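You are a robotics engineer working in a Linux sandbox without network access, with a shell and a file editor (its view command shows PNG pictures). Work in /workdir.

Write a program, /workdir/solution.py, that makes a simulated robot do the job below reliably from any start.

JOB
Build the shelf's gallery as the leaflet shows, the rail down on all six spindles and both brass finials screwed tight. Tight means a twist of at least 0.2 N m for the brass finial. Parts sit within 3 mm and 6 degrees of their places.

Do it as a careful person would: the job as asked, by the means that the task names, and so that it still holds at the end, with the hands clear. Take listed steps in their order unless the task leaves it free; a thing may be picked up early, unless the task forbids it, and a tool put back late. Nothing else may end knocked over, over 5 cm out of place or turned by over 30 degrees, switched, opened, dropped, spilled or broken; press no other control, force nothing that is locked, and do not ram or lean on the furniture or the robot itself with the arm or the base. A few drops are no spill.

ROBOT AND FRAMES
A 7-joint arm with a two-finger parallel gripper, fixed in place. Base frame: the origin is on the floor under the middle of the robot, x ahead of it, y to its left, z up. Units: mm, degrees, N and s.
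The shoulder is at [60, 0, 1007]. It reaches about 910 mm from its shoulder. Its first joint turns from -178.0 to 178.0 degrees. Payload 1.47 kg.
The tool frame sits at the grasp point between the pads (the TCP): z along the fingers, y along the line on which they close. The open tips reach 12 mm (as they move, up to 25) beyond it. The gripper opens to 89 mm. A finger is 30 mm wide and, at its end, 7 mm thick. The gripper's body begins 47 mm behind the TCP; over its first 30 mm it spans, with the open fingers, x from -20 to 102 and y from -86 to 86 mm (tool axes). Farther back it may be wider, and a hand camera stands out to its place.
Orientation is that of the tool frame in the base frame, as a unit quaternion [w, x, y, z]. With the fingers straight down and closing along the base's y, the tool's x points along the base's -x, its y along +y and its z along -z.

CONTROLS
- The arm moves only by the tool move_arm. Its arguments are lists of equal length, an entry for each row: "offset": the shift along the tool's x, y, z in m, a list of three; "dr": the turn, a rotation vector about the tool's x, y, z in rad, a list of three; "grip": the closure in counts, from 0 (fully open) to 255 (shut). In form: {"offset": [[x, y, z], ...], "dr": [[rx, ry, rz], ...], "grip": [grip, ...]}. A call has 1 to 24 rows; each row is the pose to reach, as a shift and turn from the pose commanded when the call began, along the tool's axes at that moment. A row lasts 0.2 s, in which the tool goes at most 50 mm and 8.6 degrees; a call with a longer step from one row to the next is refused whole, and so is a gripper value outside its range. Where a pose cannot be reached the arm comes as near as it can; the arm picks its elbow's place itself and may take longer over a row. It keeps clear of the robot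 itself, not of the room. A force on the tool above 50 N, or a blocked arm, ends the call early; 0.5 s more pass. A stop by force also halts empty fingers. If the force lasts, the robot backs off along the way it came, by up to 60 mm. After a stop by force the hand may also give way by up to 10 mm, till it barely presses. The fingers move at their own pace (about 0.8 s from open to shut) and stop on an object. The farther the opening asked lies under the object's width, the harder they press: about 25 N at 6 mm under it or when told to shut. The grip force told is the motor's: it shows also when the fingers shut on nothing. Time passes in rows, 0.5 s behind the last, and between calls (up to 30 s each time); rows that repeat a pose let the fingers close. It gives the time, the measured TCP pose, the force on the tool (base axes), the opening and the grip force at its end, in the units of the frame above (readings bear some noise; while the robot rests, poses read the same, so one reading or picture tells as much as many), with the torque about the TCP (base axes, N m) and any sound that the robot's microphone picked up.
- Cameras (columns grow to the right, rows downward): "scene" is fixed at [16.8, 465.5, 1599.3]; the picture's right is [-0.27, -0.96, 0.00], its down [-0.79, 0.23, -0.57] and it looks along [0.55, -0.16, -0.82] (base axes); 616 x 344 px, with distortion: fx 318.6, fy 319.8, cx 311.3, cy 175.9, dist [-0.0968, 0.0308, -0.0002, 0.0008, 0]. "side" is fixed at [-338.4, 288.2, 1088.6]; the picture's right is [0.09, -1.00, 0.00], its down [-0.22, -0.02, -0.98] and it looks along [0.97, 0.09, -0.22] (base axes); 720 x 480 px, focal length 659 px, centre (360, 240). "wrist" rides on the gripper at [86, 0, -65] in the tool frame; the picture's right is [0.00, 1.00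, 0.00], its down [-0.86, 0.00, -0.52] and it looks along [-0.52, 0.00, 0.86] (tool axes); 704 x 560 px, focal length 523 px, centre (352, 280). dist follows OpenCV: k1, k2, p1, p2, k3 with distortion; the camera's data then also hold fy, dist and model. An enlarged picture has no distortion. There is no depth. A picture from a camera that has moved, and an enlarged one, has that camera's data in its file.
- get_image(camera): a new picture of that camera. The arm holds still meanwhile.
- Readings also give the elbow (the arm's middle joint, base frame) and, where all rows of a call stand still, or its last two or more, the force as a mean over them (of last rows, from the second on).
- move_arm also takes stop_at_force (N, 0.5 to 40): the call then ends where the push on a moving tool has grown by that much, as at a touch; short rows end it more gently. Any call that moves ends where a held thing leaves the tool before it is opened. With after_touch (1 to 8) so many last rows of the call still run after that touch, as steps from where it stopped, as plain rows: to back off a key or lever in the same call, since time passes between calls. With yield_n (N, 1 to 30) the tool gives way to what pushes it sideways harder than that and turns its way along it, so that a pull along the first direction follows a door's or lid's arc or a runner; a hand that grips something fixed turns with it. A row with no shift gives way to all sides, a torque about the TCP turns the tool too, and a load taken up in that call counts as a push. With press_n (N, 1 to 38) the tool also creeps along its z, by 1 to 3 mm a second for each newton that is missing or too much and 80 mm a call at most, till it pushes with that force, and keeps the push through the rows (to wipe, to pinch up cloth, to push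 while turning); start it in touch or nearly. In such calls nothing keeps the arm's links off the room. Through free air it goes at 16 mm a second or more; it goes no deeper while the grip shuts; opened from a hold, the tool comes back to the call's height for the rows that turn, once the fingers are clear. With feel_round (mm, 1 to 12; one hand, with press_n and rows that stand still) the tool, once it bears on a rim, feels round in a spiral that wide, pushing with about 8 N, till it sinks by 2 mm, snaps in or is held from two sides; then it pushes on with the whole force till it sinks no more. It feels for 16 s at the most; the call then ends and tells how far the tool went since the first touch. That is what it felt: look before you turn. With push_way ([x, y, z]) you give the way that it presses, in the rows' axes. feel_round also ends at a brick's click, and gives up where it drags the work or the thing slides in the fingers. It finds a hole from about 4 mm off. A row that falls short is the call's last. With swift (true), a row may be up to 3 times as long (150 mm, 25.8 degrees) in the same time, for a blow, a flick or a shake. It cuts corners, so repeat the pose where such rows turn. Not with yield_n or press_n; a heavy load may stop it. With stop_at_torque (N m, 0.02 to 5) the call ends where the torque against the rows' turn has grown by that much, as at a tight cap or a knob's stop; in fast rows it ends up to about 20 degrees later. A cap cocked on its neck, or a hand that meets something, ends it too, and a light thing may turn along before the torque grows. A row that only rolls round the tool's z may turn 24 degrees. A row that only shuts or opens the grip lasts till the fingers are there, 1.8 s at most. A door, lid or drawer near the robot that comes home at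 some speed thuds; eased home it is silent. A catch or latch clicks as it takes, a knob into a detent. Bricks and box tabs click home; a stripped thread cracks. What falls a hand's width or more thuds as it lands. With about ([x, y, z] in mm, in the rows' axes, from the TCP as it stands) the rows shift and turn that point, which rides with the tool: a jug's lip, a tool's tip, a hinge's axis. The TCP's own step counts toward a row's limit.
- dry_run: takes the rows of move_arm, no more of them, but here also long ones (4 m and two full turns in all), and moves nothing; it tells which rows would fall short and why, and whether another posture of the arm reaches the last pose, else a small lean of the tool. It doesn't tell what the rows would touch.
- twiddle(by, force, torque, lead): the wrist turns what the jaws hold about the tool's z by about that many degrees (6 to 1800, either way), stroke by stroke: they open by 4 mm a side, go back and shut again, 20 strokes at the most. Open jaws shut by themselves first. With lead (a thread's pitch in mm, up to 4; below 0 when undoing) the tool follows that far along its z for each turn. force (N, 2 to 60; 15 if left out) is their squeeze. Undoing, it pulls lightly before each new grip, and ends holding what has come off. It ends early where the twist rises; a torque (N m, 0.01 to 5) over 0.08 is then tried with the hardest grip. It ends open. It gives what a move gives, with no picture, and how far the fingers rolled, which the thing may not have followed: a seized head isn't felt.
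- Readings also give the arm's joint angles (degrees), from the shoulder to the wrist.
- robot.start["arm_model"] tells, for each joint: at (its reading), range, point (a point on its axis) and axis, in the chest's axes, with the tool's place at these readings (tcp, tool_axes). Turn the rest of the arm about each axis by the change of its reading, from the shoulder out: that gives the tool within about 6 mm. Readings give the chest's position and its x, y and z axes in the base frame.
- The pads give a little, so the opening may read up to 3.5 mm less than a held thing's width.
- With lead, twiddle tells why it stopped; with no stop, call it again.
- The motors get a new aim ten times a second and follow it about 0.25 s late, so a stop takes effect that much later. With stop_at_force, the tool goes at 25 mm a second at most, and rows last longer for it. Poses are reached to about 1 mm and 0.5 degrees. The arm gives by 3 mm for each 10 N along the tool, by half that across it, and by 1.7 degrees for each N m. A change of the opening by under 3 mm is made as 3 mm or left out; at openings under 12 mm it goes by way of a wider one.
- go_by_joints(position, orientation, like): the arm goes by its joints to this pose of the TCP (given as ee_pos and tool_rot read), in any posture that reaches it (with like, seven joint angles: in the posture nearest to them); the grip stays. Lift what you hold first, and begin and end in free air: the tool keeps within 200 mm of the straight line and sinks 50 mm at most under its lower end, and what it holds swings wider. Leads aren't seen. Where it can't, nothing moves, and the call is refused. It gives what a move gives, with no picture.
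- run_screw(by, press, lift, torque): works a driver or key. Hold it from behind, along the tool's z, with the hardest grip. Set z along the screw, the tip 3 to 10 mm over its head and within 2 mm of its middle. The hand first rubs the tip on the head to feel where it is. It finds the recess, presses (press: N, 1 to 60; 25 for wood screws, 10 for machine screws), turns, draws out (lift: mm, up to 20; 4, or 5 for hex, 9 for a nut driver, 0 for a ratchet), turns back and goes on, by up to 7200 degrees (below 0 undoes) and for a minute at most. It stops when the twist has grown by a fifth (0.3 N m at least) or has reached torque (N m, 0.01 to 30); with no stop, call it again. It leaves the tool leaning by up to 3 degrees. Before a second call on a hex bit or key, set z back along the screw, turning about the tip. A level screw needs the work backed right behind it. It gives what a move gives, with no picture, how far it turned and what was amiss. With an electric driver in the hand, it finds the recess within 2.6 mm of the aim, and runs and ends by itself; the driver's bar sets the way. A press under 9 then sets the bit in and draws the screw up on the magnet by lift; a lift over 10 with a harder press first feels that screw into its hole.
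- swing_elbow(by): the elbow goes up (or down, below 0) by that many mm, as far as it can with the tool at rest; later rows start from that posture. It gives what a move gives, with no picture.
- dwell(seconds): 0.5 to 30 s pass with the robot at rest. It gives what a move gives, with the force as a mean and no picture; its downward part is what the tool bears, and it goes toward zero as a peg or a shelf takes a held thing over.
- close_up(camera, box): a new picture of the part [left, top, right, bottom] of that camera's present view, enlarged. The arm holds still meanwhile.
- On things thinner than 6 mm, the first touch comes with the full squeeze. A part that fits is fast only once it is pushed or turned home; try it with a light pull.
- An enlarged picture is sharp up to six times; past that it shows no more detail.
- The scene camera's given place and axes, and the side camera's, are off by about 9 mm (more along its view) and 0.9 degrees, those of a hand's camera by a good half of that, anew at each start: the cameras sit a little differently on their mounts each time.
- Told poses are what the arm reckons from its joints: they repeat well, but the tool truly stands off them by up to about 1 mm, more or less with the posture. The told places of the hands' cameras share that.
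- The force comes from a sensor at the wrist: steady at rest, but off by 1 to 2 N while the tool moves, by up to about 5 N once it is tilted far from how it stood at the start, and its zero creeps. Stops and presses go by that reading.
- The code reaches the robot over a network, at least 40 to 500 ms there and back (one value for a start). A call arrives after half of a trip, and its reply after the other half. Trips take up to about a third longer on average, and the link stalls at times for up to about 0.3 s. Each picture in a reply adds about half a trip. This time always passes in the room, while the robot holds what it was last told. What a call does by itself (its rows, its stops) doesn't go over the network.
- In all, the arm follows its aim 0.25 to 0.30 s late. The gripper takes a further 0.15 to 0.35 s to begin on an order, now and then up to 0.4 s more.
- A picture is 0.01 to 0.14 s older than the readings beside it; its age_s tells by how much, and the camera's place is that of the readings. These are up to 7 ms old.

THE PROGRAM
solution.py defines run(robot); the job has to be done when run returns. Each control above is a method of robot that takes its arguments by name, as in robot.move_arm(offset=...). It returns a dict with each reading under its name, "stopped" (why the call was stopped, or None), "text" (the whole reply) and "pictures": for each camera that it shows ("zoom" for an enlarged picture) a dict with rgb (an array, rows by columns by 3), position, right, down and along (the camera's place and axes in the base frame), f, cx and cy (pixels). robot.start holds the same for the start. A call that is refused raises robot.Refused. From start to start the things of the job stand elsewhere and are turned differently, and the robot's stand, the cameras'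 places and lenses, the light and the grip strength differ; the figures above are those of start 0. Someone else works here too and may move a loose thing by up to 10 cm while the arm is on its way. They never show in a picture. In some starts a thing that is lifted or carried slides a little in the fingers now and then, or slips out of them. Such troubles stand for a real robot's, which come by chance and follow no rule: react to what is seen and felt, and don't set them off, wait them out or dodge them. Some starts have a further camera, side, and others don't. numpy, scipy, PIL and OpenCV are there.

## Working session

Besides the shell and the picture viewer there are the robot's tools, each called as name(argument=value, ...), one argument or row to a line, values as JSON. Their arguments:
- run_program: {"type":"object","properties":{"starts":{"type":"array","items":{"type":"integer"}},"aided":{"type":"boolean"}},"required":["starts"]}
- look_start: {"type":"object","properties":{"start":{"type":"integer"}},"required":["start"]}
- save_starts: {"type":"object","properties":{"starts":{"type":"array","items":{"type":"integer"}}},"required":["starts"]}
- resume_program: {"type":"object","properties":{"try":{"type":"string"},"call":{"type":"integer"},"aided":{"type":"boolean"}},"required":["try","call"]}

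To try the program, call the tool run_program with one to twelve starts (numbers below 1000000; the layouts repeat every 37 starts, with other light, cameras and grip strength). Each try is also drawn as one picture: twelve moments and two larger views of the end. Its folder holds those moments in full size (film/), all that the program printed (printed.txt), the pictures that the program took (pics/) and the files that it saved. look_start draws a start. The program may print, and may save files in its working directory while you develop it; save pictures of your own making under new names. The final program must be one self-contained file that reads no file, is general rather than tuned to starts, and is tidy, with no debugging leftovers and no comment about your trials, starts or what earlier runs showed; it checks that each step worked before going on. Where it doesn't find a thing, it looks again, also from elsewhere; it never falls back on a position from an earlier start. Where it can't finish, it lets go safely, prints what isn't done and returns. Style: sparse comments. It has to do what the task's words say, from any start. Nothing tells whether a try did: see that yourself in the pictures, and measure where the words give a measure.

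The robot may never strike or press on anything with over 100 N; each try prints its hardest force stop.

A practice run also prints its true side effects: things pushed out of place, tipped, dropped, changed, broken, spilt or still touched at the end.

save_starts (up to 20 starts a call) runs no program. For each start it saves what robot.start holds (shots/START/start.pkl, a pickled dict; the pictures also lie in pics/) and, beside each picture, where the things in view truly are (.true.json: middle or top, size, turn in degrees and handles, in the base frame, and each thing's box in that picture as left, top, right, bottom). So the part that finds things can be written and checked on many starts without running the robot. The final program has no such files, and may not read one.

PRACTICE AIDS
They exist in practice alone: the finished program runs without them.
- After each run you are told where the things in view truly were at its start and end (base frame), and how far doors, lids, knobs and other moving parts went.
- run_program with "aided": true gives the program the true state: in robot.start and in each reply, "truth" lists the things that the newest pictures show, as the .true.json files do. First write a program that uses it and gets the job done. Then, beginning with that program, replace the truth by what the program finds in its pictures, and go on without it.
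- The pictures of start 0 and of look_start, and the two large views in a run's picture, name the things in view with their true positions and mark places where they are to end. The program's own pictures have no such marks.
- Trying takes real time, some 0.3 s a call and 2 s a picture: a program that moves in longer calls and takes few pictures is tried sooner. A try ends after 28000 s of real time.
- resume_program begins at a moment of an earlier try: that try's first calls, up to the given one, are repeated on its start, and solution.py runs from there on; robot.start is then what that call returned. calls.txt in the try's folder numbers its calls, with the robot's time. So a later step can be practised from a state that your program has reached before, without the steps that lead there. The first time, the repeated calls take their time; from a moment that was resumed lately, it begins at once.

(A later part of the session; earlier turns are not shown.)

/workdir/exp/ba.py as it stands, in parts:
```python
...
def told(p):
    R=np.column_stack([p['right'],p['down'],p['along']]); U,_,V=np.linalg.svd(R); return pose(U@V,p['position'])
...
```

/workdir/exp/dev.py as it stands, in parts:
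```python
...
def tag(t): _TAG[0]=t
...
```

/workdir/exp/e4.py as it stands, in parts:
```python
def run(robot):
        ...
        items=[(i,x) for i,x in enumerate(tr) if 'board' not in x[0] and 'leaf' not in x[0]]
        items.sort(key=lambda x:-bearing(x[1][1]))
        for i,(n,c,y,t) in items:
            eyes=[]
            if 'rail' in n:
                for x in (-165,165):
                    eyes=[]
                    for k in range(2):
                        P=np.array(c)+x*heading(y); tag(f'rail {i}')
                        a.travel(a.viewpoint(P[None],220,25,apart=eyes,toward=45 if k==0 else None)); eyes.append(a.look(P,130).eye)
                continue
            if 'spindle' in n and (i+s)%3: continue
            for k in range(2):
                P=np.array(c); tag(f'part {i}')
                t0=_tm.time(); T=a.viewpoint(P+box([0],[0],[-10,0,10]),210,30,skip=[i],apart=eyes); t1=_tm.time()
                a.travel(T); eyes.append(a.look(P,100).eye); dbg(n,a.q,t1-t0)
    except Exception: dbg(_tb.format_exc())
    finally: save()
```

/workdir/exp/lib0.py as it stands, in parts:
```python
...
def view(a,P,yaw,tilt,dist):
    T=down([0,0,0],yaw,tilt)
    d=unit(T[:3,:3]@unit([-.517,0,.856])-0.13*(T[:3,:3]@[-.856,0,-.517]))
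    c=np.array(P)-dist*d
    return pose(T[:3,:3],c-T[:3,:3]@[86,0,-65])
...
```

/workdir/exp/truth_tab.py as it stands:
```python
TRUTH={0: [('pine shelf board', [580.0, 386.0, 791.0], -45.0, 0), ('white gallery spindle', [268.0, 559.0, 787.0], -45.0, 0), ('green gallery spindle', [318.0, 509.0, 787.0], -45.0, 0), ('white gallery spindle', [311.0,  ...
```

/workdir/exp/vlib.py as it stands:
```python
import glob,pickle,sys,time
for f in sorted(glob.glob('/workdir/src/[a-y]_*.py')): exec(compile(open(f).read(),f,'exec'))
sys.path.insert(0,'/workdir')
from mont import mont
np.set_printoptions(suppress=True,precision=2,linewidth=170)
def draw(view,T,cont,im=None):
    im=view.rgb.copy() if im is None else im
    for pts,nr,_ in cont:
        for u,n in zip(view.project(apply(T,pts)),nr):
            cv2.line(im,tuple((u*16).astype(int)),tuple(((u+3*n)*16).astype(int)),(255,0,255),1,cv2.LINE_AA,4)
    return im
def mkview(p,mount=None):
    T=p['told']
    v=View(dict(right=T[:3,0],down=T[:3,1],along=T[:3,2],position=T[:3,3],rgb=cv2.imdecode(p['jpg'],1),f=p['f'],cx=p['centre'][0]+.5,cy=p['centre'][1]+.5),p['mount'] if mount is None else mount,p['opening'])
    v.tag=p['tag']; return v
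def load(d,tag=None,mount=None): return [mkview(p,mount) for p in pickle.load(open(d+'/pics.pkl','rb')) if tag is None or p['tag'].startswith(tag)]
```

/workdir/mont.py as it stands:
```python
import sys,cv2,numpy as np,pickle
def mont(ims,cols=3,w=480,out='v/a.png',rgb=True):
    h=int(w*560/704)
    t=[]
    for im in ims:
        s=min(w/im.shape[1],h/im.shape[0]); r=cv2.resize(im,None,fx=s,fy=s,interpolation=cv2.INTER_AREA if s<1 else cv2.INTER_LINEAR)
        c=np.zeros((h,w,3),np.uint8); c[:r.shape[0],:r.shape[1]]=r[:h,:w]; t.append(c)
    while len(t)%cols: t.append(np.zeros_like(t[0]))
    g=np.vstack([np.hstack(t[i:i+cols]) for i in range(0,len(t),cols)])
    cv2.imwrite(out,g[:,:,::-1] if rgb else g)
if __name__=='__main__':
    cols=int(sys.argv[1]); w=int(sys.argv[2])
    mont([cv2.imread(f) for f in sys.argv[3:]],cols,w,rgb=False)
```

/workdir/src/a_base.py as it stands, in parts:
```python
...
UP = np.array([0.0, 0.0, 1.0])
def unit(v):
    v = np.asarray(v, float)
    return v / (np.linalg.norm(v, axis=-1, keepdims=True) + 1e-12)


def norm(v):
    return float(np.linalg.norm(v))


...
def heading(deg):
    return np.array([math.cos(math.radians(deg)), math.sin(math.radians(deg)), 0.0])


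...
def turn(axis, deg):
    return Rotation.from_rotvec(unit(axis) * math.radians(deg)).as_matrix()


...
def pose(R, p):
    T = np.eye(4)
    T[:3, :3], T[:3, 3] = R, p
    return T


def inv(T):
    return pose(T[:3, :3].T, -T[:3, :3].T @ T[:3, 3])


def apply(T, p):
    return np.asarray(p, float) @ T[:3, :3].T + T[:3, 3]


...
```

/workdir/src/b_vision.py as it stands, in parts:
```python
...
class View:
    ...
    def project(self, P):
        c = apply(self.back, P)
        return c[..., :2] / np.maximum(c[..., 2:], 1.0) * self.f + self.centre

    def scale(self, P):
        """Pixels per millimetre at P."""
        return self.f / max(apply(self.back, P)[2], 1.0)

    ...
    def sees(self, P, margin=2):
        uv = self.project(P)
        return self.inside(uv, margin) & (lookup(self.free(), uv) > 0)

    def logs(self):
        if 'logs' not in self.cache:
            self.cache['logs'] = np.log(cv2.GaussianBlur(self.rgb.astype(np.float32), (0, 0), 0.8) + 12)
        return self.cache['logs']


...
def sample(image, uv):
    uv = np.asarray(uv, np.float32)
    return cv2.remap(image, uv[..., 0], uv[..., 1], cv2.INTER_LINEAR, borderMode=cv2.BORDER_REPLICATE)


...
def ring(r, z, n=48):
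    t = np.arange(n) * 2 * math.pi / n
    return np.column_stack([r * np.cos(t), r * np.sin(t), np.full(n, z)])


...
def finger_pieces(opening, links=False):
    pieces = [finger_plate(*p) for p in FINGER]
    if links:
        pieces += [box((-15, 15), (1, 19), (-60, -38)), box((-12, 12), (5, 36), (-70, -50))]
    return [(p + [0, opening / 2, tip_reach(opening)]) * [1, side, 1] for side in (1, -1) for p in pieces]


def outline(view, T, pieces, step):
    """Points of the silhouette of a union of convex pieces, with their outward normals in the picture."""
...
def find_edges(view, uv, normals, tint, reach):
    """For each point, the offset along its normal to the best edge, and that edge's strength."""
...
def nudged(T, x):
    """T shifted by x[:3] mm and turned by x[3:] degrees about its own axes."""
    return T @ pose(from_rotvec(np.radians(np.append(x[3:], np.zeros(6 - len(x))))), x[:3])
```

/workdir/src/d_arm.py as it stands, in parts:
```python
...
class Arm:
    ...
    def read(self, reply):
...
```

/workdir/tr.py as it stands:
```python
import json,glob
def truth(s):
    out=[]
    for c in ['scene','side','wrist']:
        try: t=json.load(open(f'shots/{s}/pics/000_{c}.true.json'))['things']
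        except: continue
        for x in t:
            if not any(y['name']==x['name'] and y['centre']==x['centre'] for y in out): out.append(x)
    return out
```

View /workdir/v/a.png

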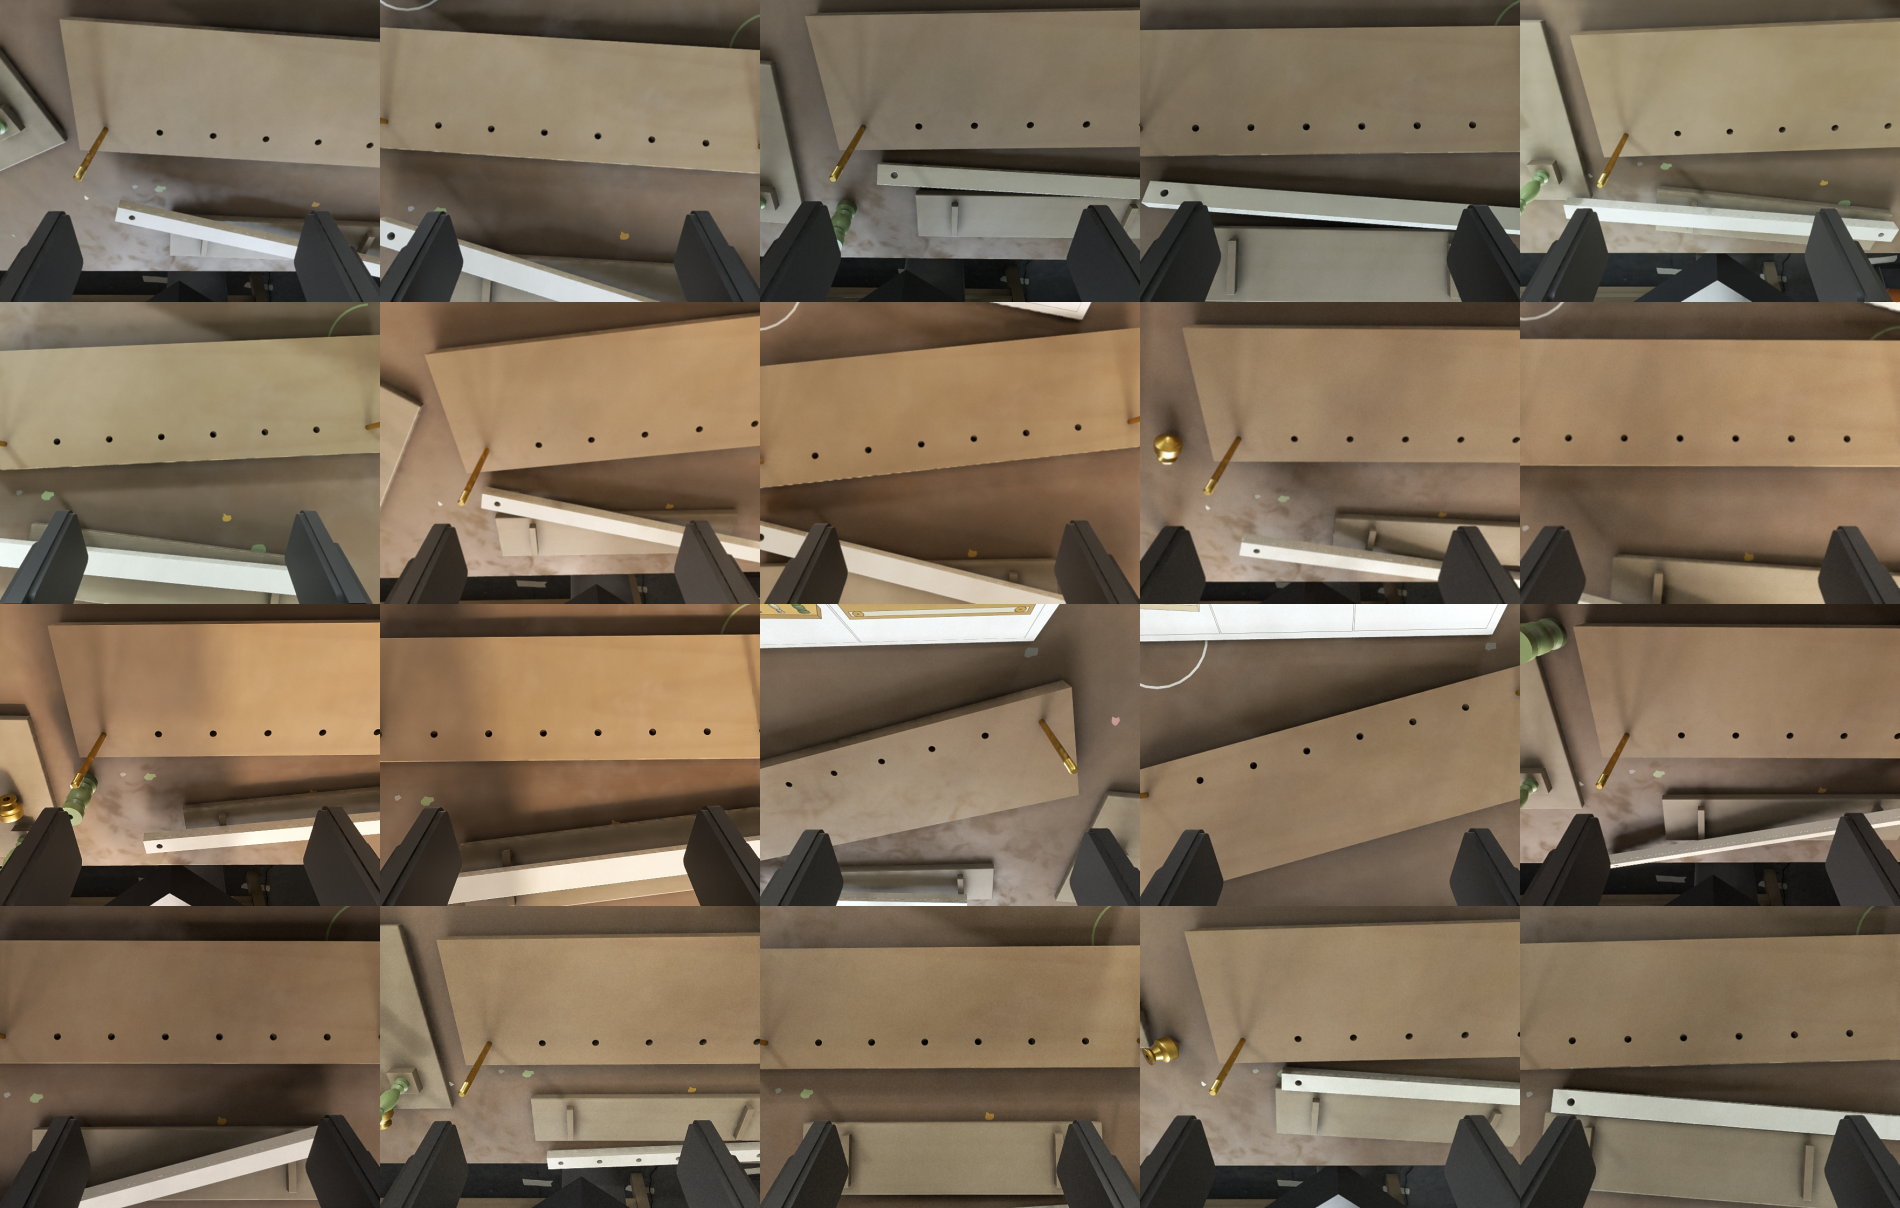

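```bash
cd /workdir; cat >> exp/vlib.py <<'E'
from tr import truth
SETS={s:f'/workdir/runs/010_start{s}' for s in (1,4,16,20,26,35,7,23,36,19)}; SETS.update({s:f'/workdir/runs/009_start{s}' for s in (12,29)})
def true_row(s):
    b=[x for x in truth(s) if 'pine' in x['name']][0]
    S=pose(turn(UP,b['yaw']),b['centre'][:2]+[762]); return S@pose(np.eye(3),[0,-36,0])
E
cat > /tmp/t.py <<'E'
exec(open('exp/vlib.py').read())
SL=(np.arange(8)-3.5)*52
def holes(view,T,pitch=52):
    out=[]
    for x in SL[1:-1]*pitch/52:
        pts=ring(3.35,0,16)+[x,0,0]; nrm=unit(view.project(apply(T,ring(3.6,0,16)+[x,0,0]))-view.project(apply(T,pts)))
        ok=view.sees(apply(T,pts),8)
        if ok.all(): out.append((pts,nrm,'dark'))
    return out
res={}
for s,d in SETS.items():
    V=load(d,'holes'); S=true_row(s)
    # blob centres
    obs=[]
    for v in V:
        g=v.logs().mean(2); k=int(v.scale(S[:3,3])*16)|1
        bh=cv2.morphologyEx(g,cv2.MORPH_BLACKHAT,cv2.getStructuringElement(cv2.MORPH_ELLIPSE,(k,k)))
        n,lab,st,cen=cv2.connectedComponentsWithStats((bh>0.4).astype(np.uint8))
        for x in SL[1:-1]:
            P=apply(S,[x,0,0])
            if not v.sees(P,25): continue
            uv=v.project(P); dd=np.linalg.norm(cen-uv,axis=1)+1e3*(st[:,4]<30)+1e3*(st[:,4]>400); i=dd.argmin()
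            if dd[i]<30:
                c=cen[i]
                for it in range(2):
                    pts=ring(3.35,0,24)+[x,0,0]; u=v.project(apply(S,pts)); nr=unit(v.project(apply(S,ring(3.6,0,24)+[x,0,0]))-u); u=u-v.project(P)+c
                    off,strg=find_edges(v,u,nr,'dark',2)
                    sol=np.linalg.lstsq(np.column_stack([nr,np.ones(24)]),off,rcond=None)[0]; c=c+sol[:2]
                obs.append((v,x,c,sol[2]/v.scale(P)))
    def r(p,free):
        M=nudged(np.eye(4),p[:6]); T=nudged(S,[p[6],p[7],p[8],0,0,p[9]]); out=[]
        for v,x,c,_ in obs:
            cc=apply(inv(v.told@M),apply(T,[x*(1+p[10]*free/52),0,0])); out.append(cc[:2]/cc[2]*v.f*(1+p[11]*free/100)+v.centre-c)
        return np.concatenate(out+[[p[10]*.01,p[11]*.01]])
    for free in (0,1):
        o=least_squares(r,np.zeros(12),args=(free,),loss='soft_l1')
        print(s,len(obs),'rms %.2f'%np.sqrt(np.mean(o.fun**2)),o.x,'rad %.2f'%np.mean([x[3] for x in obs]),'f',V[0].f)
        if not free: res[s]=(nudged(np.eye(4),o.x[:6]),nudged(S,[*o.x[6:9],0,0,o.x[9]]))
pickle.dump(res,open('exp/ba.pkl','wb'))
E
python3 /tmp/t.py
```

```text
1 24 rms 0.19 [ 2.16 -1.26 -2.61 -0.18 -0.53  0.16 -0.35  0.16 -0.42  0.03  0.    0.  ] rad -0.71 f 522.6
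1 24 rms 0.14 [ 2.12 -1.15 -3.54 -0.16 -0.52  0.16 -0.35  0.14 -0.43  0.03 -0.09  0.46] rad -0.71 f 522.6
4 24 rms 0.25 [-2.07  3.27  4.97 -0.6   0.01 -0.78 -0.28 -0.06  0.25 -0.46  0.    0.  ] rad -0.48 f 522.6
4 24 rms 0.23 [-2.05  2.95  1.73 -0.67  0.01 -0.78 -0.28 -0.09  0.19 -0.46 -0.03  1.31] rad -0.48 f 522.6
16 24 rms 0.23 [  0.42  -2.83 -11.11  -0.78   0.37  -0.07   0.09   1.28  -0.31  -0.43   0.     0.  ] rad -0.72 f 522.6
16 24 rms 0.21 [  0.43  -2.59 -10.19  -0.73   0.37  -0.07   0.09   1.28  -0.3   -0.43  -0.06  -0.27] rad -0.72 f 522.6
20 24 rms 0.37 [-0.02 -4.2  -6.65  0.2   0.17  0.8   0.34  0.55  0.3   0.32  0.    0.  ] rad -0.80 f 522.6
20 24 rms 0.36 [-0.02 -4.36 -8.96  0.16  0.17  0.8   0.34  0.53  0.26  0.32 -0.05  0.93] rad -0.80 f 522.6
26 24 rms 0.37 [ 1.82 -1.52  7.    0.39  0.37 -0.04  1.69  0.21 -0.29 -0.03  0.    0.  ] rad -0.80 f 522.6
26 24 rms 0.35 [ 1.81 -1.35  7.08  0.42  0.37 -0.04  1.69  0.2  -0.29 -0.03 -0.08  0.07] rad -0.80 f 522.6
35 24 rms 0.18 [-1.61  4.    2.36  0.1   0.23  0.4  -0.18  2.06 -0.25  0.24  0.    0.  ] rad -0.41 f 522.6
35 24 rms 0.14 [-1.6   3.77  1.94  0.05  0.23  0.4  -0.18  2.07 -0.25  0.24  0.08  0.05] rad -0.41 f 522.6
7 25 rms 0.25 [-1.19 -2.59  4.47  0.3  -0.63  0.51  1.14  0.84 -0.12  0.15  0.    0.  ] rad -0.50 f 522.6
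7 25 rms 0.24 [-1.09 -2.91  2.01  0.23 -0.64  0.51  1.14  0.85 -0.16  0.14  0.02  0.93] rad -0.50 f 522.6
23 24 rms 0.14 [-4.13  0.08 -0.71 -0.32  0.33  0.13  0.24  1.03 -0.32 -0.29  0.    0.  ] rad -0.57 f 522.6
23 24 rms 0.13 [-4.14 -0.03 -0.99 -0.34  0.33  0.13  0.24  1.03 -0.32 -0.29  0.03  0.06] rad -0.57 f 522.6
36 24 rms 0.26 [ 0.82 -2.09 -5.07  0.02 -0.63  0.27  1.    0.73  0.02  0.    0.    0.  ] rad -0.50 f 522.6
36 24 rms 0.25 [ 0.85 -2.36 -6.57 -0.04 -0.63  0.27  1.    0.73  0.    0.    0.05  0.5 ] rad -0.50 f 522.6
19 24 rms 0.56 [ 0.2   3.03  4.69  0.32 -0.06  0.06 -0.53  1.64  0.09  0.51  0.    0.  ] rad -0.47 f 522.6
19 24 rms 0.43 [-0.1   1.66 -2.04  0.02 -0.    0.07 -0.51  1.63 -0.01  0.52  0.25  2.31] rad -0.47 f 522.6
12 24 rms 0.33 [-4.25  7.38  0.3   0.09  0.16 -0.01 -2.12  1.35  0.2  -0.11  0.    0.  ] rad -0.62 f 522.6
12 24 rms 0.28 [-4.24  7.   -0.87  0.01  0.16 -0.01 -2.12  1.36  0.18 -0.11  0.13  0.27] rad -0.62 f 522.6
29 24 rms 0.36 [-0.68  2.69 -6.57  0.3  -0.62  0.4   1.04  1.16 -0.69  0.55  0.    0.  ] rad -0.62 f 522.6
29 24 rms 0.31 [-0.62  1.97 -9.98  0.15 -0.62  0.4   1.04  1.15 -0.74  0.55  0.13  1.11] rad -0.62 f 522.6
```

```bash
cd /workdir; cat > /tmp/t.py <<'E'
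exec(open('exp/vlib.py').read())
BA=pickle.load(open('exp/ba.pkl','rb'))
for s,d in SETS.items():
    M,S=BA[s]; V=load(d,'holes',M); out=[]
    for gam in (1,2.2):
        rs=[]
        for v in V:
            im=(v.rgb.astype(np.float32)[...,0]/255)**gam
            for x in (np.arange(1,7)-3.5)*52:
                if not v.sees(apply(S,[x,0,0]),25): continue
                rr=np.arange(0,6.01,.1); pr=np.array([sample(im,v.project(apply(S,ring(r,0,32)+[x,0,0]))[None])[0] for r in rr])
                lo=pr[rr<1.5].mean(0); hi=pr[rr>5].mean(0); f=(hi-pr)/(hi-lo)
                rs.append((f.sum(0)*.1-.05).mean())
        out.append((np.mean(rs),np.std(rs)))
    print(s,np.array(out).ravel(), (pr.mean(1)[20:50:3]**(1/2.2)*255).round())
ims=[]
for s in (1,20,26,7):
    M,S=BA[s]
    for v in load(SETS[s],'fing',M): 
        ims.append(draw(v,v.tool,[(*outline(v,v.tool,finger_pieces(v.opening),10),None)]))
mont(ims,3,560)
E
python3 /tmp/t.py
```

```text
1 [3.05 0.07 3.25 0.03] [ 54.  66.  82. 101. 123. 143. 158. 166. 170. 172.]
4 [3.14 0.06 3.28 0.03] [ 30.  35.  46.  61.  83. 101. 114. 120. 122. 122.]
16 [3.07 0.07 3.25 0.03] [ 55.  63.  74.  89. 108. 125. 137. 145. 148. 149.]
20 [3.02 0.08 3.26 0.04] [ 66.  75.  89. 106. 123. 138. 150. 158. 162. 164.]
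26 [2.97 0.07 3.26 0.04] [ 70.  85. 101. 118. 134. 148. 160. 168. 173. 176.]
35 [3.18 0.07 3.27 0.03] [ 47.  53.  67. 101. 143. 184. 208. 217. 217. 216.]
7 [3.14 0.06 3.28 0.03] [ 21.  22.  24.  39.  75. 117. 139. 142. 140. 140.]
23 [3.12 0.07 3.28 0.04] [ 45.  51.  67.  86. 110. 132. 147. 154. 156. 156.]
36 [3.17 0.07 3.28 0.03] [ 56.  62.  72.  89. 109. 128. 144. 152. 155. 157.]
19 [3.11 0.06 3.29 0.03] [ 52.  57.  67.  85. 104. 124. 138. 146. 148. 149.]
12 [3.06 0.07 3.27 0.04] [ 62.  74.  93. 113. 132. 148. 160. 168. 172. 173.]
29 [3.1  0.07 3.27 0.03] [ 70.  79.  90. 109. 134. 156. 174. 183. 187. 188.]
```

View /workdir/v/a.png

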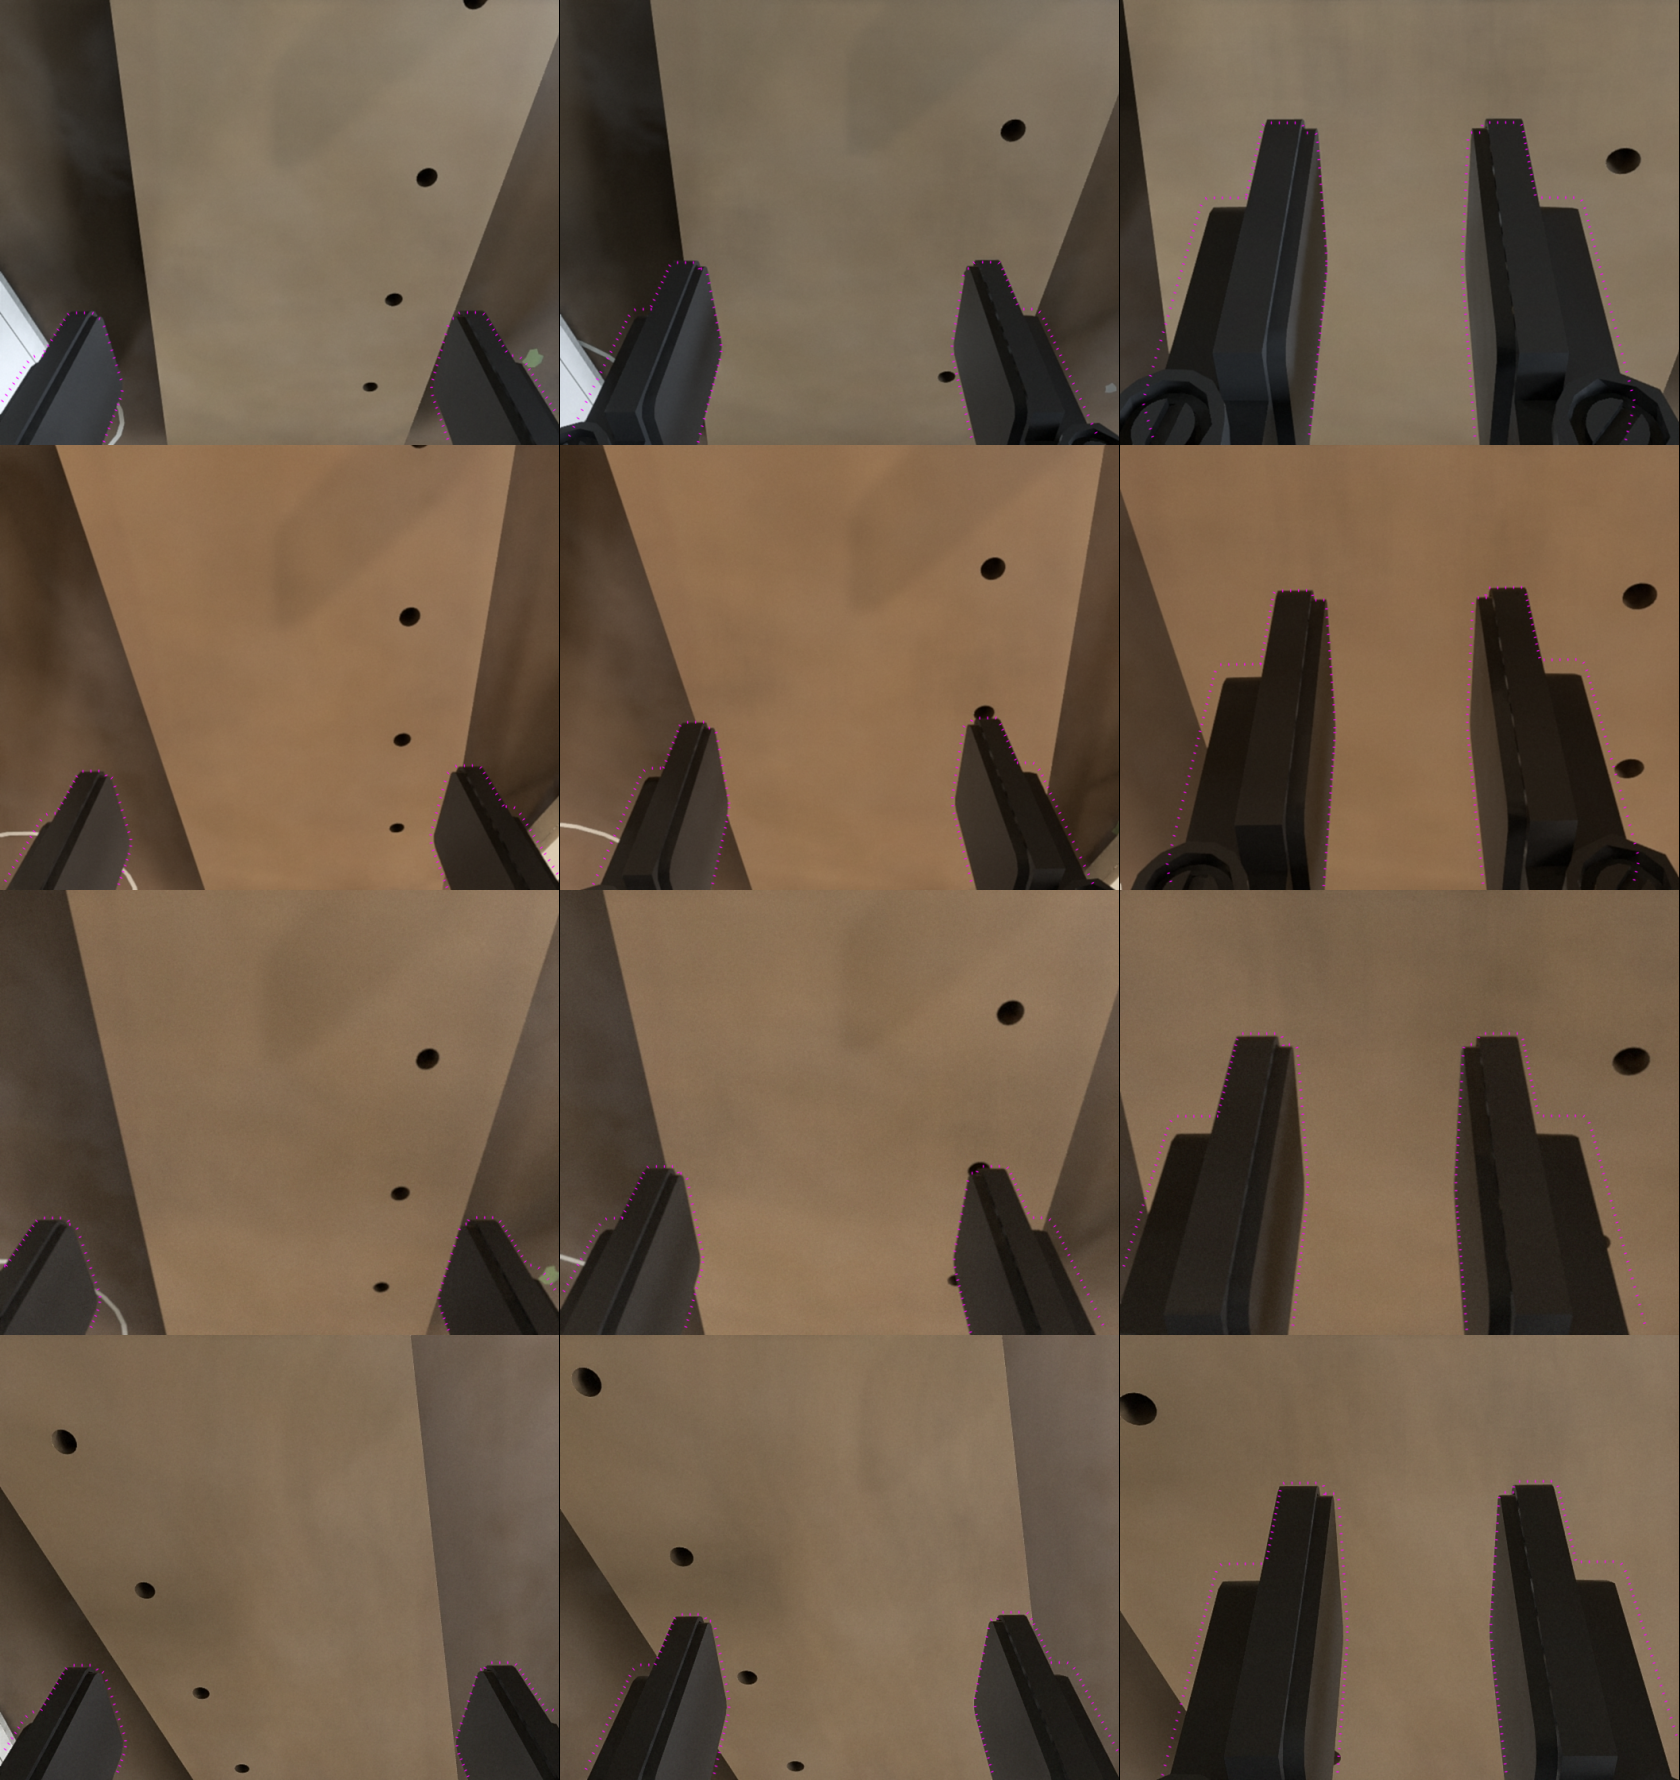

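```bash
cd /workdir
cat > /tmp/t.py <<'E'
exec(open('exp/vlib.py').read())
BA=pickle.load(open('exp/ba.pkl','rb'))
rng=np.random.default_rng(0)
C={}
for s,d in SETS.items():
    M,S=BA[s]; V=[v for v in load(d,None,M) if v.tag!='fing']
    def col(v,P):
        P=P[v.sees(P,3)]
        return sample(v.logs(),v.project(P)[None])[0] if len(P) else np.zeros((0,3))
    pine=apply(S,rng.uniform([-160,15,0],[160,85,0],(60,3)))
    ref=np.median(np.vstack([col(v,pine) for v in V if v.tag=='holes']),0); print(s,np.exp(ref)-12, [ (np.median(col(v,pine),0)-ref).round(2).tolist() for v in V if v.tag=='survey' and len(col(v,pine))>20][:3])
    for v in V:
        def add(k,P): C.setdefault(k,[]).append(np.column_stack([col(v,P)-ref,np.full(len(col(v,P)),s)]))
        if v.tag=='survey' or v.tag=='holes':
            add('pine',pine[:20])
            add('table',apply(S,rng.uniform([-200,115,-22],[200,135,-22],(10,3)))); add('table',apply(S,rng.uniform([-200,-45,-22],[200,-35,-22],(10,3))))
        for i,x in enumerate(truth(s)):
            n=x['name']; c=np.array(x['centre'])
            if v.tag not in('survey',f'part {i}',f'rail {i}') and 'board' not in n: continue
            if 'spindle' in n and 'board' not in n: add(n[:5],c+rng.uniform([-3,-3,-5],[3,3,22],(12,3))*[1,1,1])
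            elif 'post' in n: add('green',c+rng.uniform(-6,6,(20,3)))
            elif 'finial' in n: add('brass',c+rng.uniform(-5,5,(40,3)))
            elif n=='gallery rail': add('rail',c+rng.uniform(-3,3,(30,3))+np.outer(rng.uniform(-150,150,30),heading(x['yaw'])))
            elif n in('spindle board','baluster board'): add('board',apply(pose(turn(UP,x['yaw']),c),rng.uniform([-60,50,0],[60,90,0],(8,3))))
cols=dict(pine=(255,128,0),table=(110,60,30),white=(0,0,255),rail=(0,200,255),green=(0,180,0),brass=(220,200,0),board=(255,0,255))
im=np.full((900,1800,3),255,np.uint8)
for k,cl in cols.items():
    X=np.vstack(C[k]); X=X[rng.permutation(len(X))[:2500]]
    for r,g,b,s in X:
        cv2.circle(im,(int(500+900*(r-g)),int(450-450*(b-g))),1,cl,-1)
        cv2.circle(im,(int(1400+450*(b-g)),int(300-300*g)),1,cl,-1)
for t in np.arange(-1,1.01,.1):
    cv2.putText(im,'%.1f'%t,(int(500+900*t)-10,890),0,.4,(0,0,0)) if abs(t)<.45 else 0; cv2.putText(im,'%.1f'%t,(0,int(450-450*t)+4),0,.4,(0,0,0)); cv2.putText(im,'%.1f'%t,(int(1400+450*t)-10,890),0,.4,(0,0,0));cv2.putText(im,'%.1f'%t,(930,int(300-300*t)+4),0,.4,(0,0,0))
cv2.imwrite('v/a.png',im[:,:,::-1]); pickle.dump(C,open('/tmp/C.pkl','wb'))
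E
python3 /tmp/t.py
```

```text
1 [154.23 141.35 117.01] [[0.05999999865889549, 0.05999999865889549, 0.05000000074505806], [0.0, -0.0, -0.009999999776482582], [0.09000000357627869, 0.07999999821186066, 0.05000000074505806]]
4 [121.44 109.74  88.71] [[-0.07000000029802322, -0.07999999821186066, -0.07999999821186066], [0.07000000029802322, 0.05999999865889549, 0.05000000074505806], [0.10999999940395355, 0.10000000149011612, 0.07999999821186066]]
16 [159.67 146.65 116.03] [[0.07999999821186066, 0.07000000029802322, 0.07999999821186066], [-0.10000000149011612, -0.10000000149011612, -0.11999999731779099], [0.03999999910593033, 0.029999999329447746, 0.0]]
20 [165.81 133.08  94.87] [[0.11999999731779099, 0.11999999731779099, 0.10999999940395355], [0.07999999821186066, 0.07000000029802322, 0.05999999865889549], [-0.0, -0.029999999329447746, -0.05000000074505806]]
26 [166.31 136.99 102.99] [[0.009999999776482582, 0.029999999329447746, 0.019999999552965164], [-0.10999999940395355, -0.10999999940395355, -0.10000000149011612], [-0.07000000029802322, -0.07000000029802322, -0.07000000029802322]]
35 [190.   149.59 102.02] [[0.0, -0.0, 0.009999999776482582], [-0.03999999910593033, -0.03999999910593033, -0.03999999910593033], [0.03999999910593033, 0.03999999910593033, 0.029999999329447746]]
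7 [151.95 128.2  100.87] [[-0.019999999552965164, -0.019999999552965164, -0.03999999910593033], [-0.009999999776482582, -0.019999999552965164, -0.029999999329447746], [-0.07000000029802322, -0.07999999821186066, -0.09000000357627869]]
23 [145.86 117.87  90.23] [[-0.0, -0.0, -0.009999999776482582], [0.009999999776482582, 0.009999999776482582, -0.009999999776482582], [0.029999999329447746, 0.029999999329447746, 0.009999999776482582]]
36 [151.08 125.06  94.46] [[-0.029999999329447746, -0.019999999552965164, -0.019999999552965164], [0.009999999776482582, 0.019999999552965164, 0.009999999776482582], [0.009999999776482582, 0.009999999776482582, -0.0]]
19 [141.66 121.44  94.36] [[0.05999999865889549, 0.05999999865889549, 0.05000000074505806], [-0.009999999776482582, -0.009999999776482582, -0.029999999329447746], [0.019999999552965164, 0.019999999552965164, 0.009999999776482582]]
12 [151.95 124.6   87.24] [[0.11999999731779099, 0.11999999731779099, 0.10999999940395355], [0.05000000074505806, 0.05000000074505806, 0.03999999910593033], [0.10999999940395355, 0.10000000149011612, 0.10000000149011612]]
29 [171.4  146.55 106.79] [[0.07000000029802322, 0.07999999821186066, 0.09000000357627869], [0.029999999329447746, 0.009999999776482582, 0.009999999776482582], [-0.07999999821186066, -0.10000000149011612, -0.10000000149011612]]
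```

View /workdir/v/a.png

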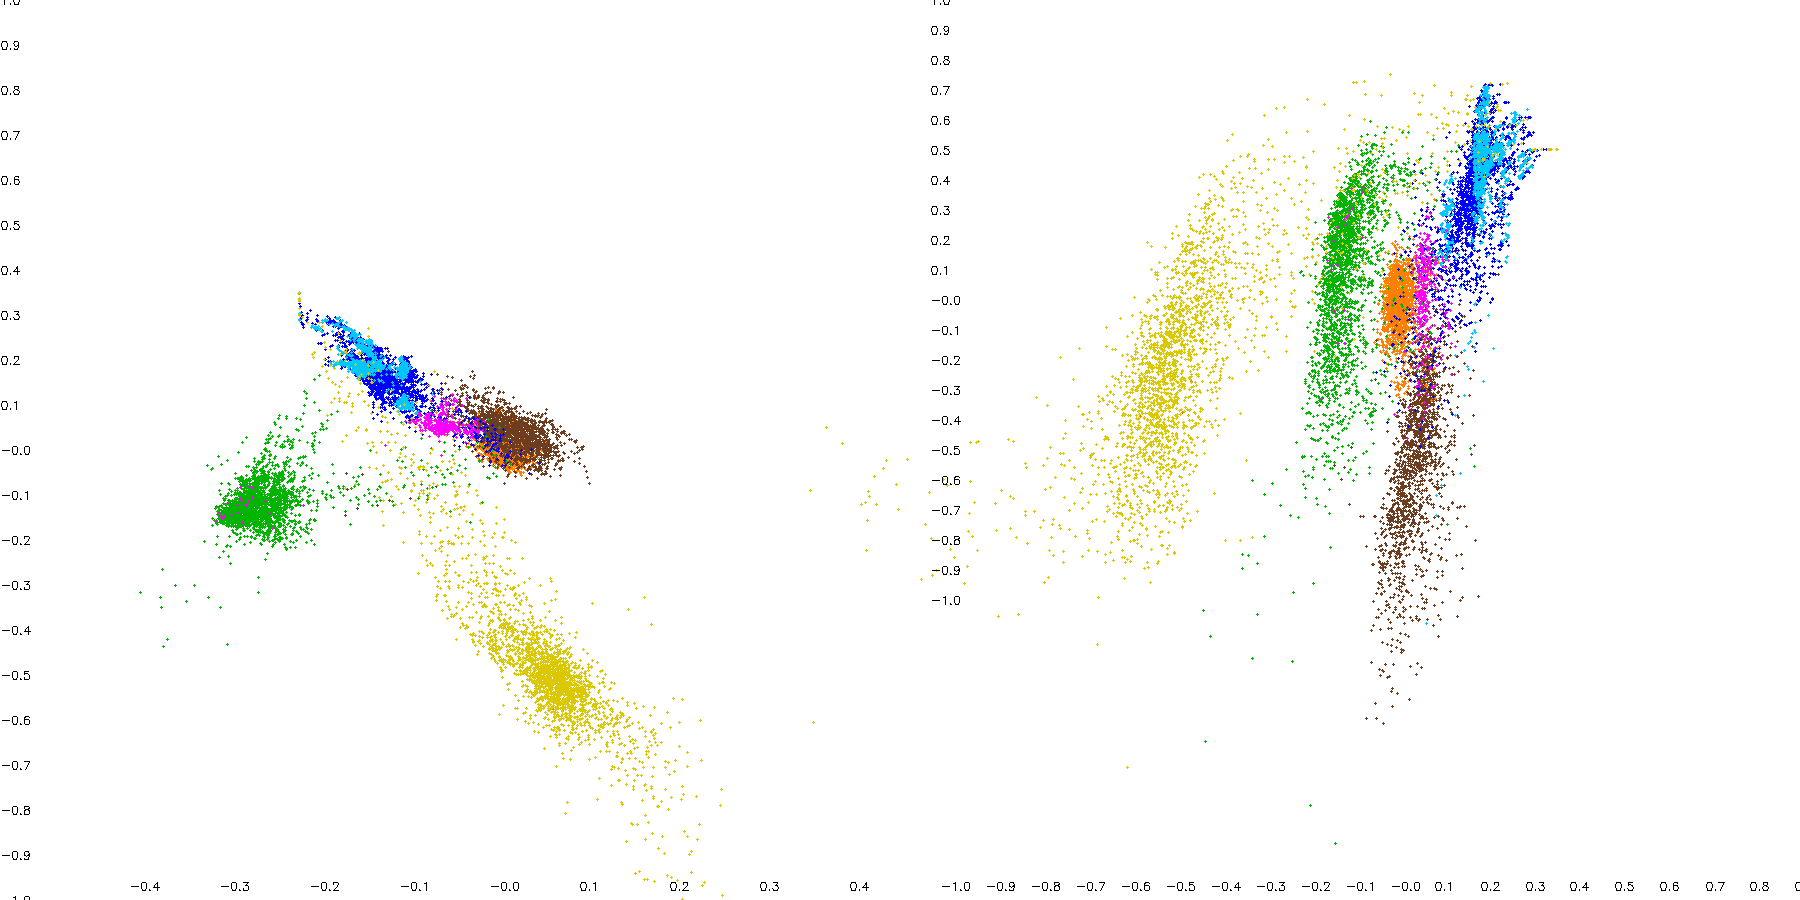

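```bash
cd /workdir; cat > /tmp/t.py <<'E'
exec(open('exp/vlib.py').read())
BA=pickle.load(open('exp/ba.pkl','rb'))
rng=np.random.default_rng(0)
def ramp(x,lo,hi): return np.clip((x-lo)/(hi-lo),0,1)
def classes(v,ref):
    l=v.logs()-ref.astype(np.float32); r,b,g=l[...,0]-l[...,1],l[...,2]-l[...,1],l[...,1]
    green=np.minimum(ramp(-r-0.8*b,.1,.24),ramp(-r,.1,.18))
    brass=ramp(.7*r-b,.12,.3)
    white=ramp(b-r+.25*g,.15,.28)*ramp(g,-.7,-.3)*(1-green)
    ls=cv2.GaussianBlur(l,(0,0),1.5); r,b,g=ls[...,0]-ls[...,1],ls[...,2]-ls[...,1],ls[...,1]
    board=ramp(-r+.3*b*0+.03*g,.015,.04)*(1-np.maximum(white,green))*ramp(g,-.9,-.6)
    return np.dstack([white+brass+.3*board,white+green+.6*brass,white+.5*board])*v.free()[...,None]
ims=[]
for s,ks in ((1,(0,3)),(4,(1,5)),(16,(0,5)),(20,(1,3)),(26,(0,2)),(35,(3,7)),(23,(1,7)),(36,(1,5))):
    M,S=BA[s]; V=load(SETS[s],None,M)
    pine=apply(S,rng.uniform([-160,15,0],[160,85,0],(60,3)))
    ref=np.median(np.vstack([sample(v.logs(),v.project(pine[v.sees(pine)])[None])[0] for v in V if v.tag=='holes']),0)
    for k in ks: ims.append((np.clip(classes(V[k],ref),0,1)*255).astype(np.uint8))
mont(ims,4,460)
E
python3 /tmp/t.py
```

```text
(no output)
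```

View /workdir/v/a.png

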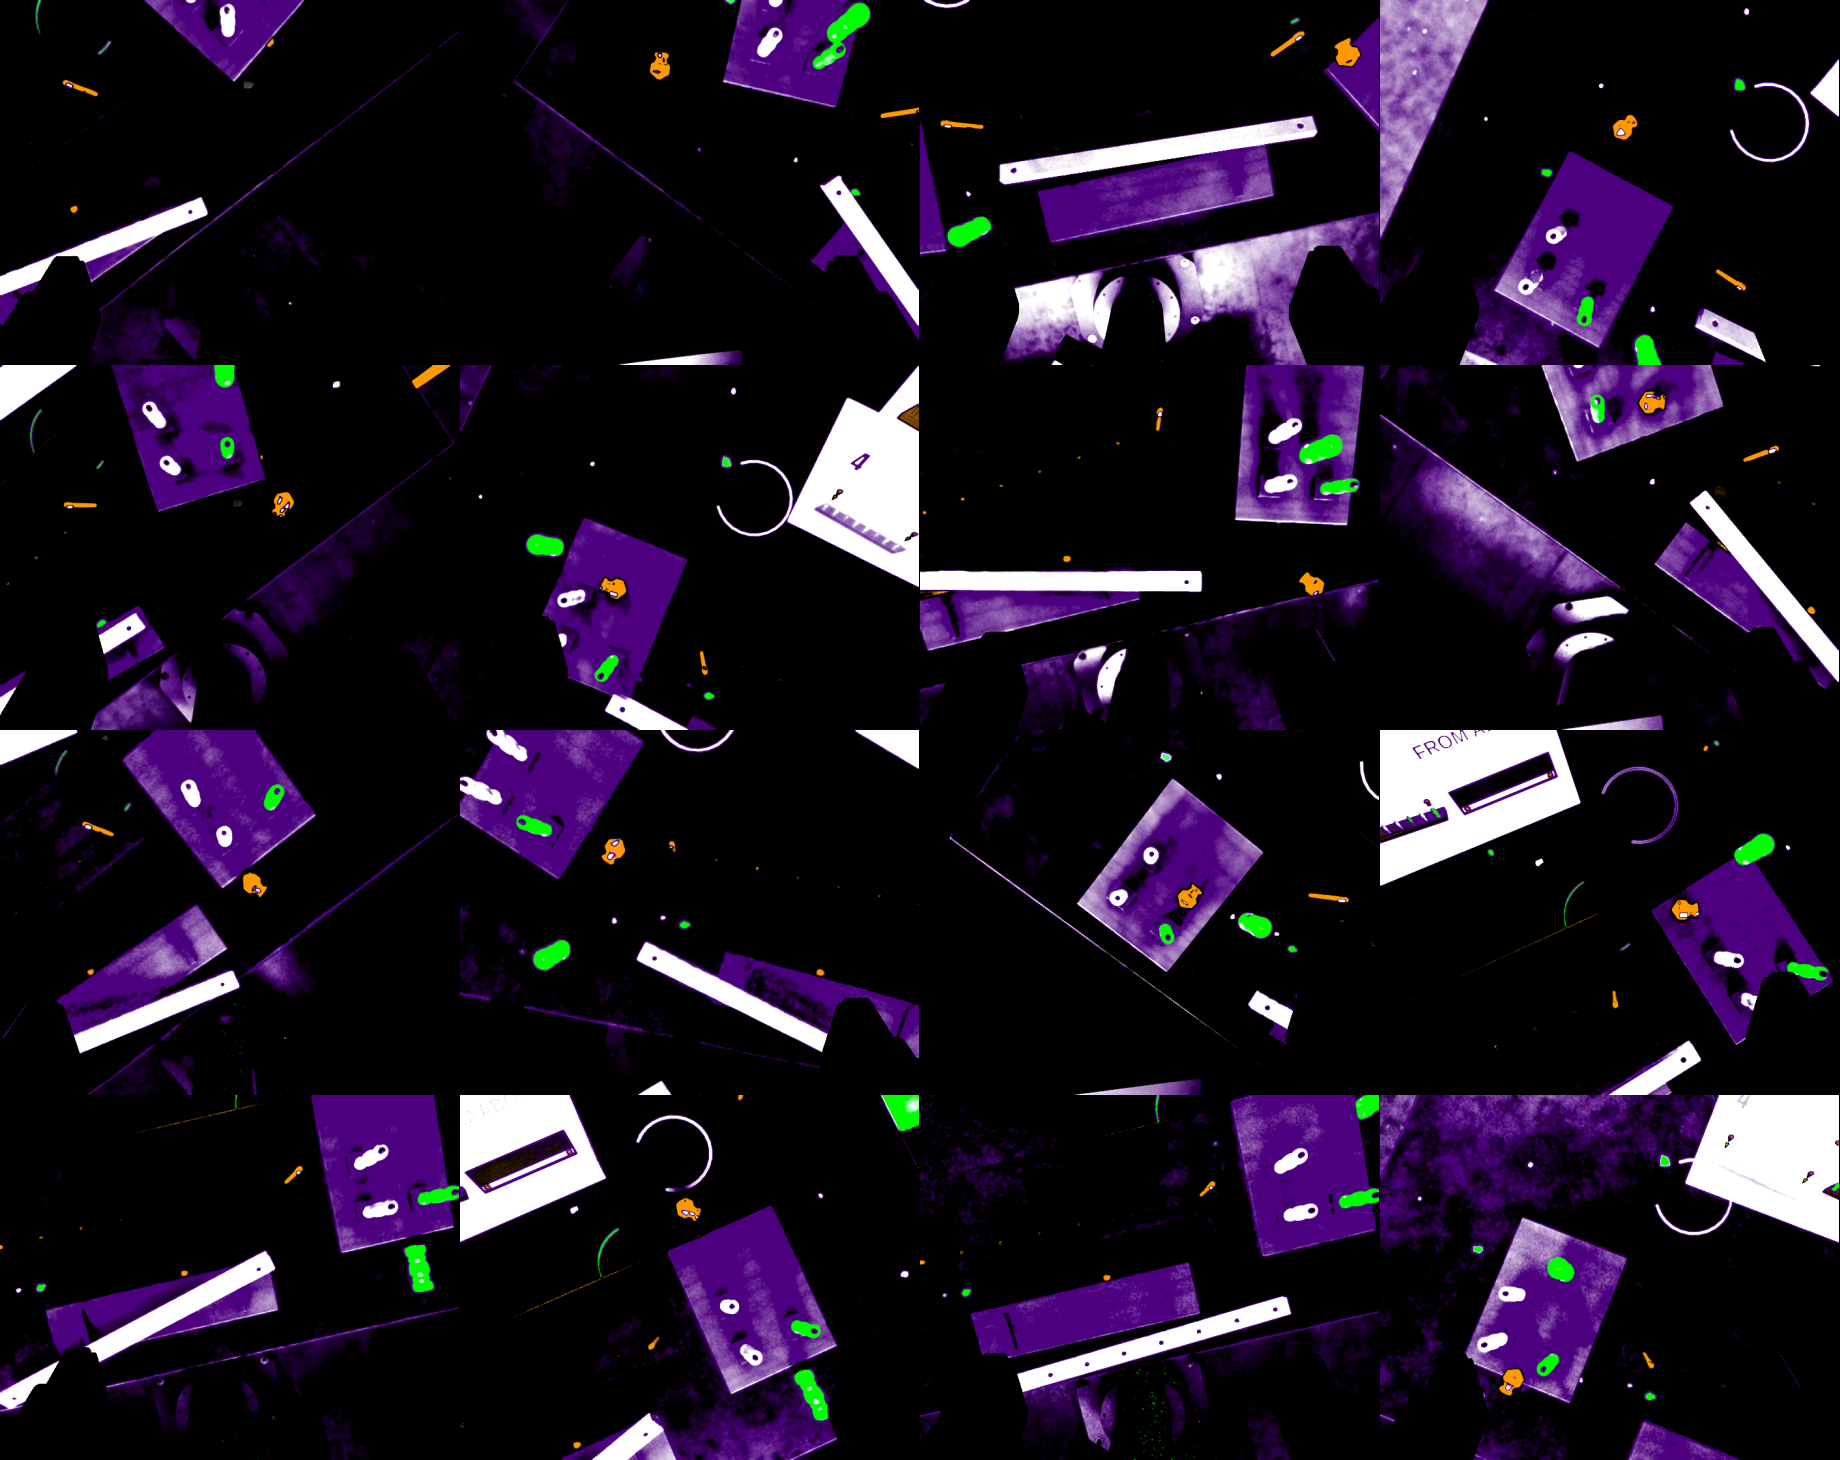

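```bash
cd /workdir; cat > /tmp/t.py <<'E'
exec(open('exp/vlib.py').read())
BA=pickle.load(open('exp/ba.pkl','rb'))
ims=[]
def crop(v,h=150): return v.rgb[280-h:280+h,352-int(h*1.257):352+int(h*1.257)]
for s in (1,16,7,19,36):
    V=load(SETS[s],'part',BA[s][0]); t=truth(s)
    ims+=[crop(v) for v in V if 'finial' in t[int(v.tag.split()[1])]['name']]
for s in (23,12):
    V=load(SETS[s],'part',BA[s][0]); t=truth(s)
    ims+=[crop(v,220) for v in V if 'post' in t[int(v.tag.split()[1])]['name'] and t[int(v.tag.split()[1])]['tilt']>50]
mont(ims,6,310)
E
python3 /tmp/t.py
```

```text
(no output)
```

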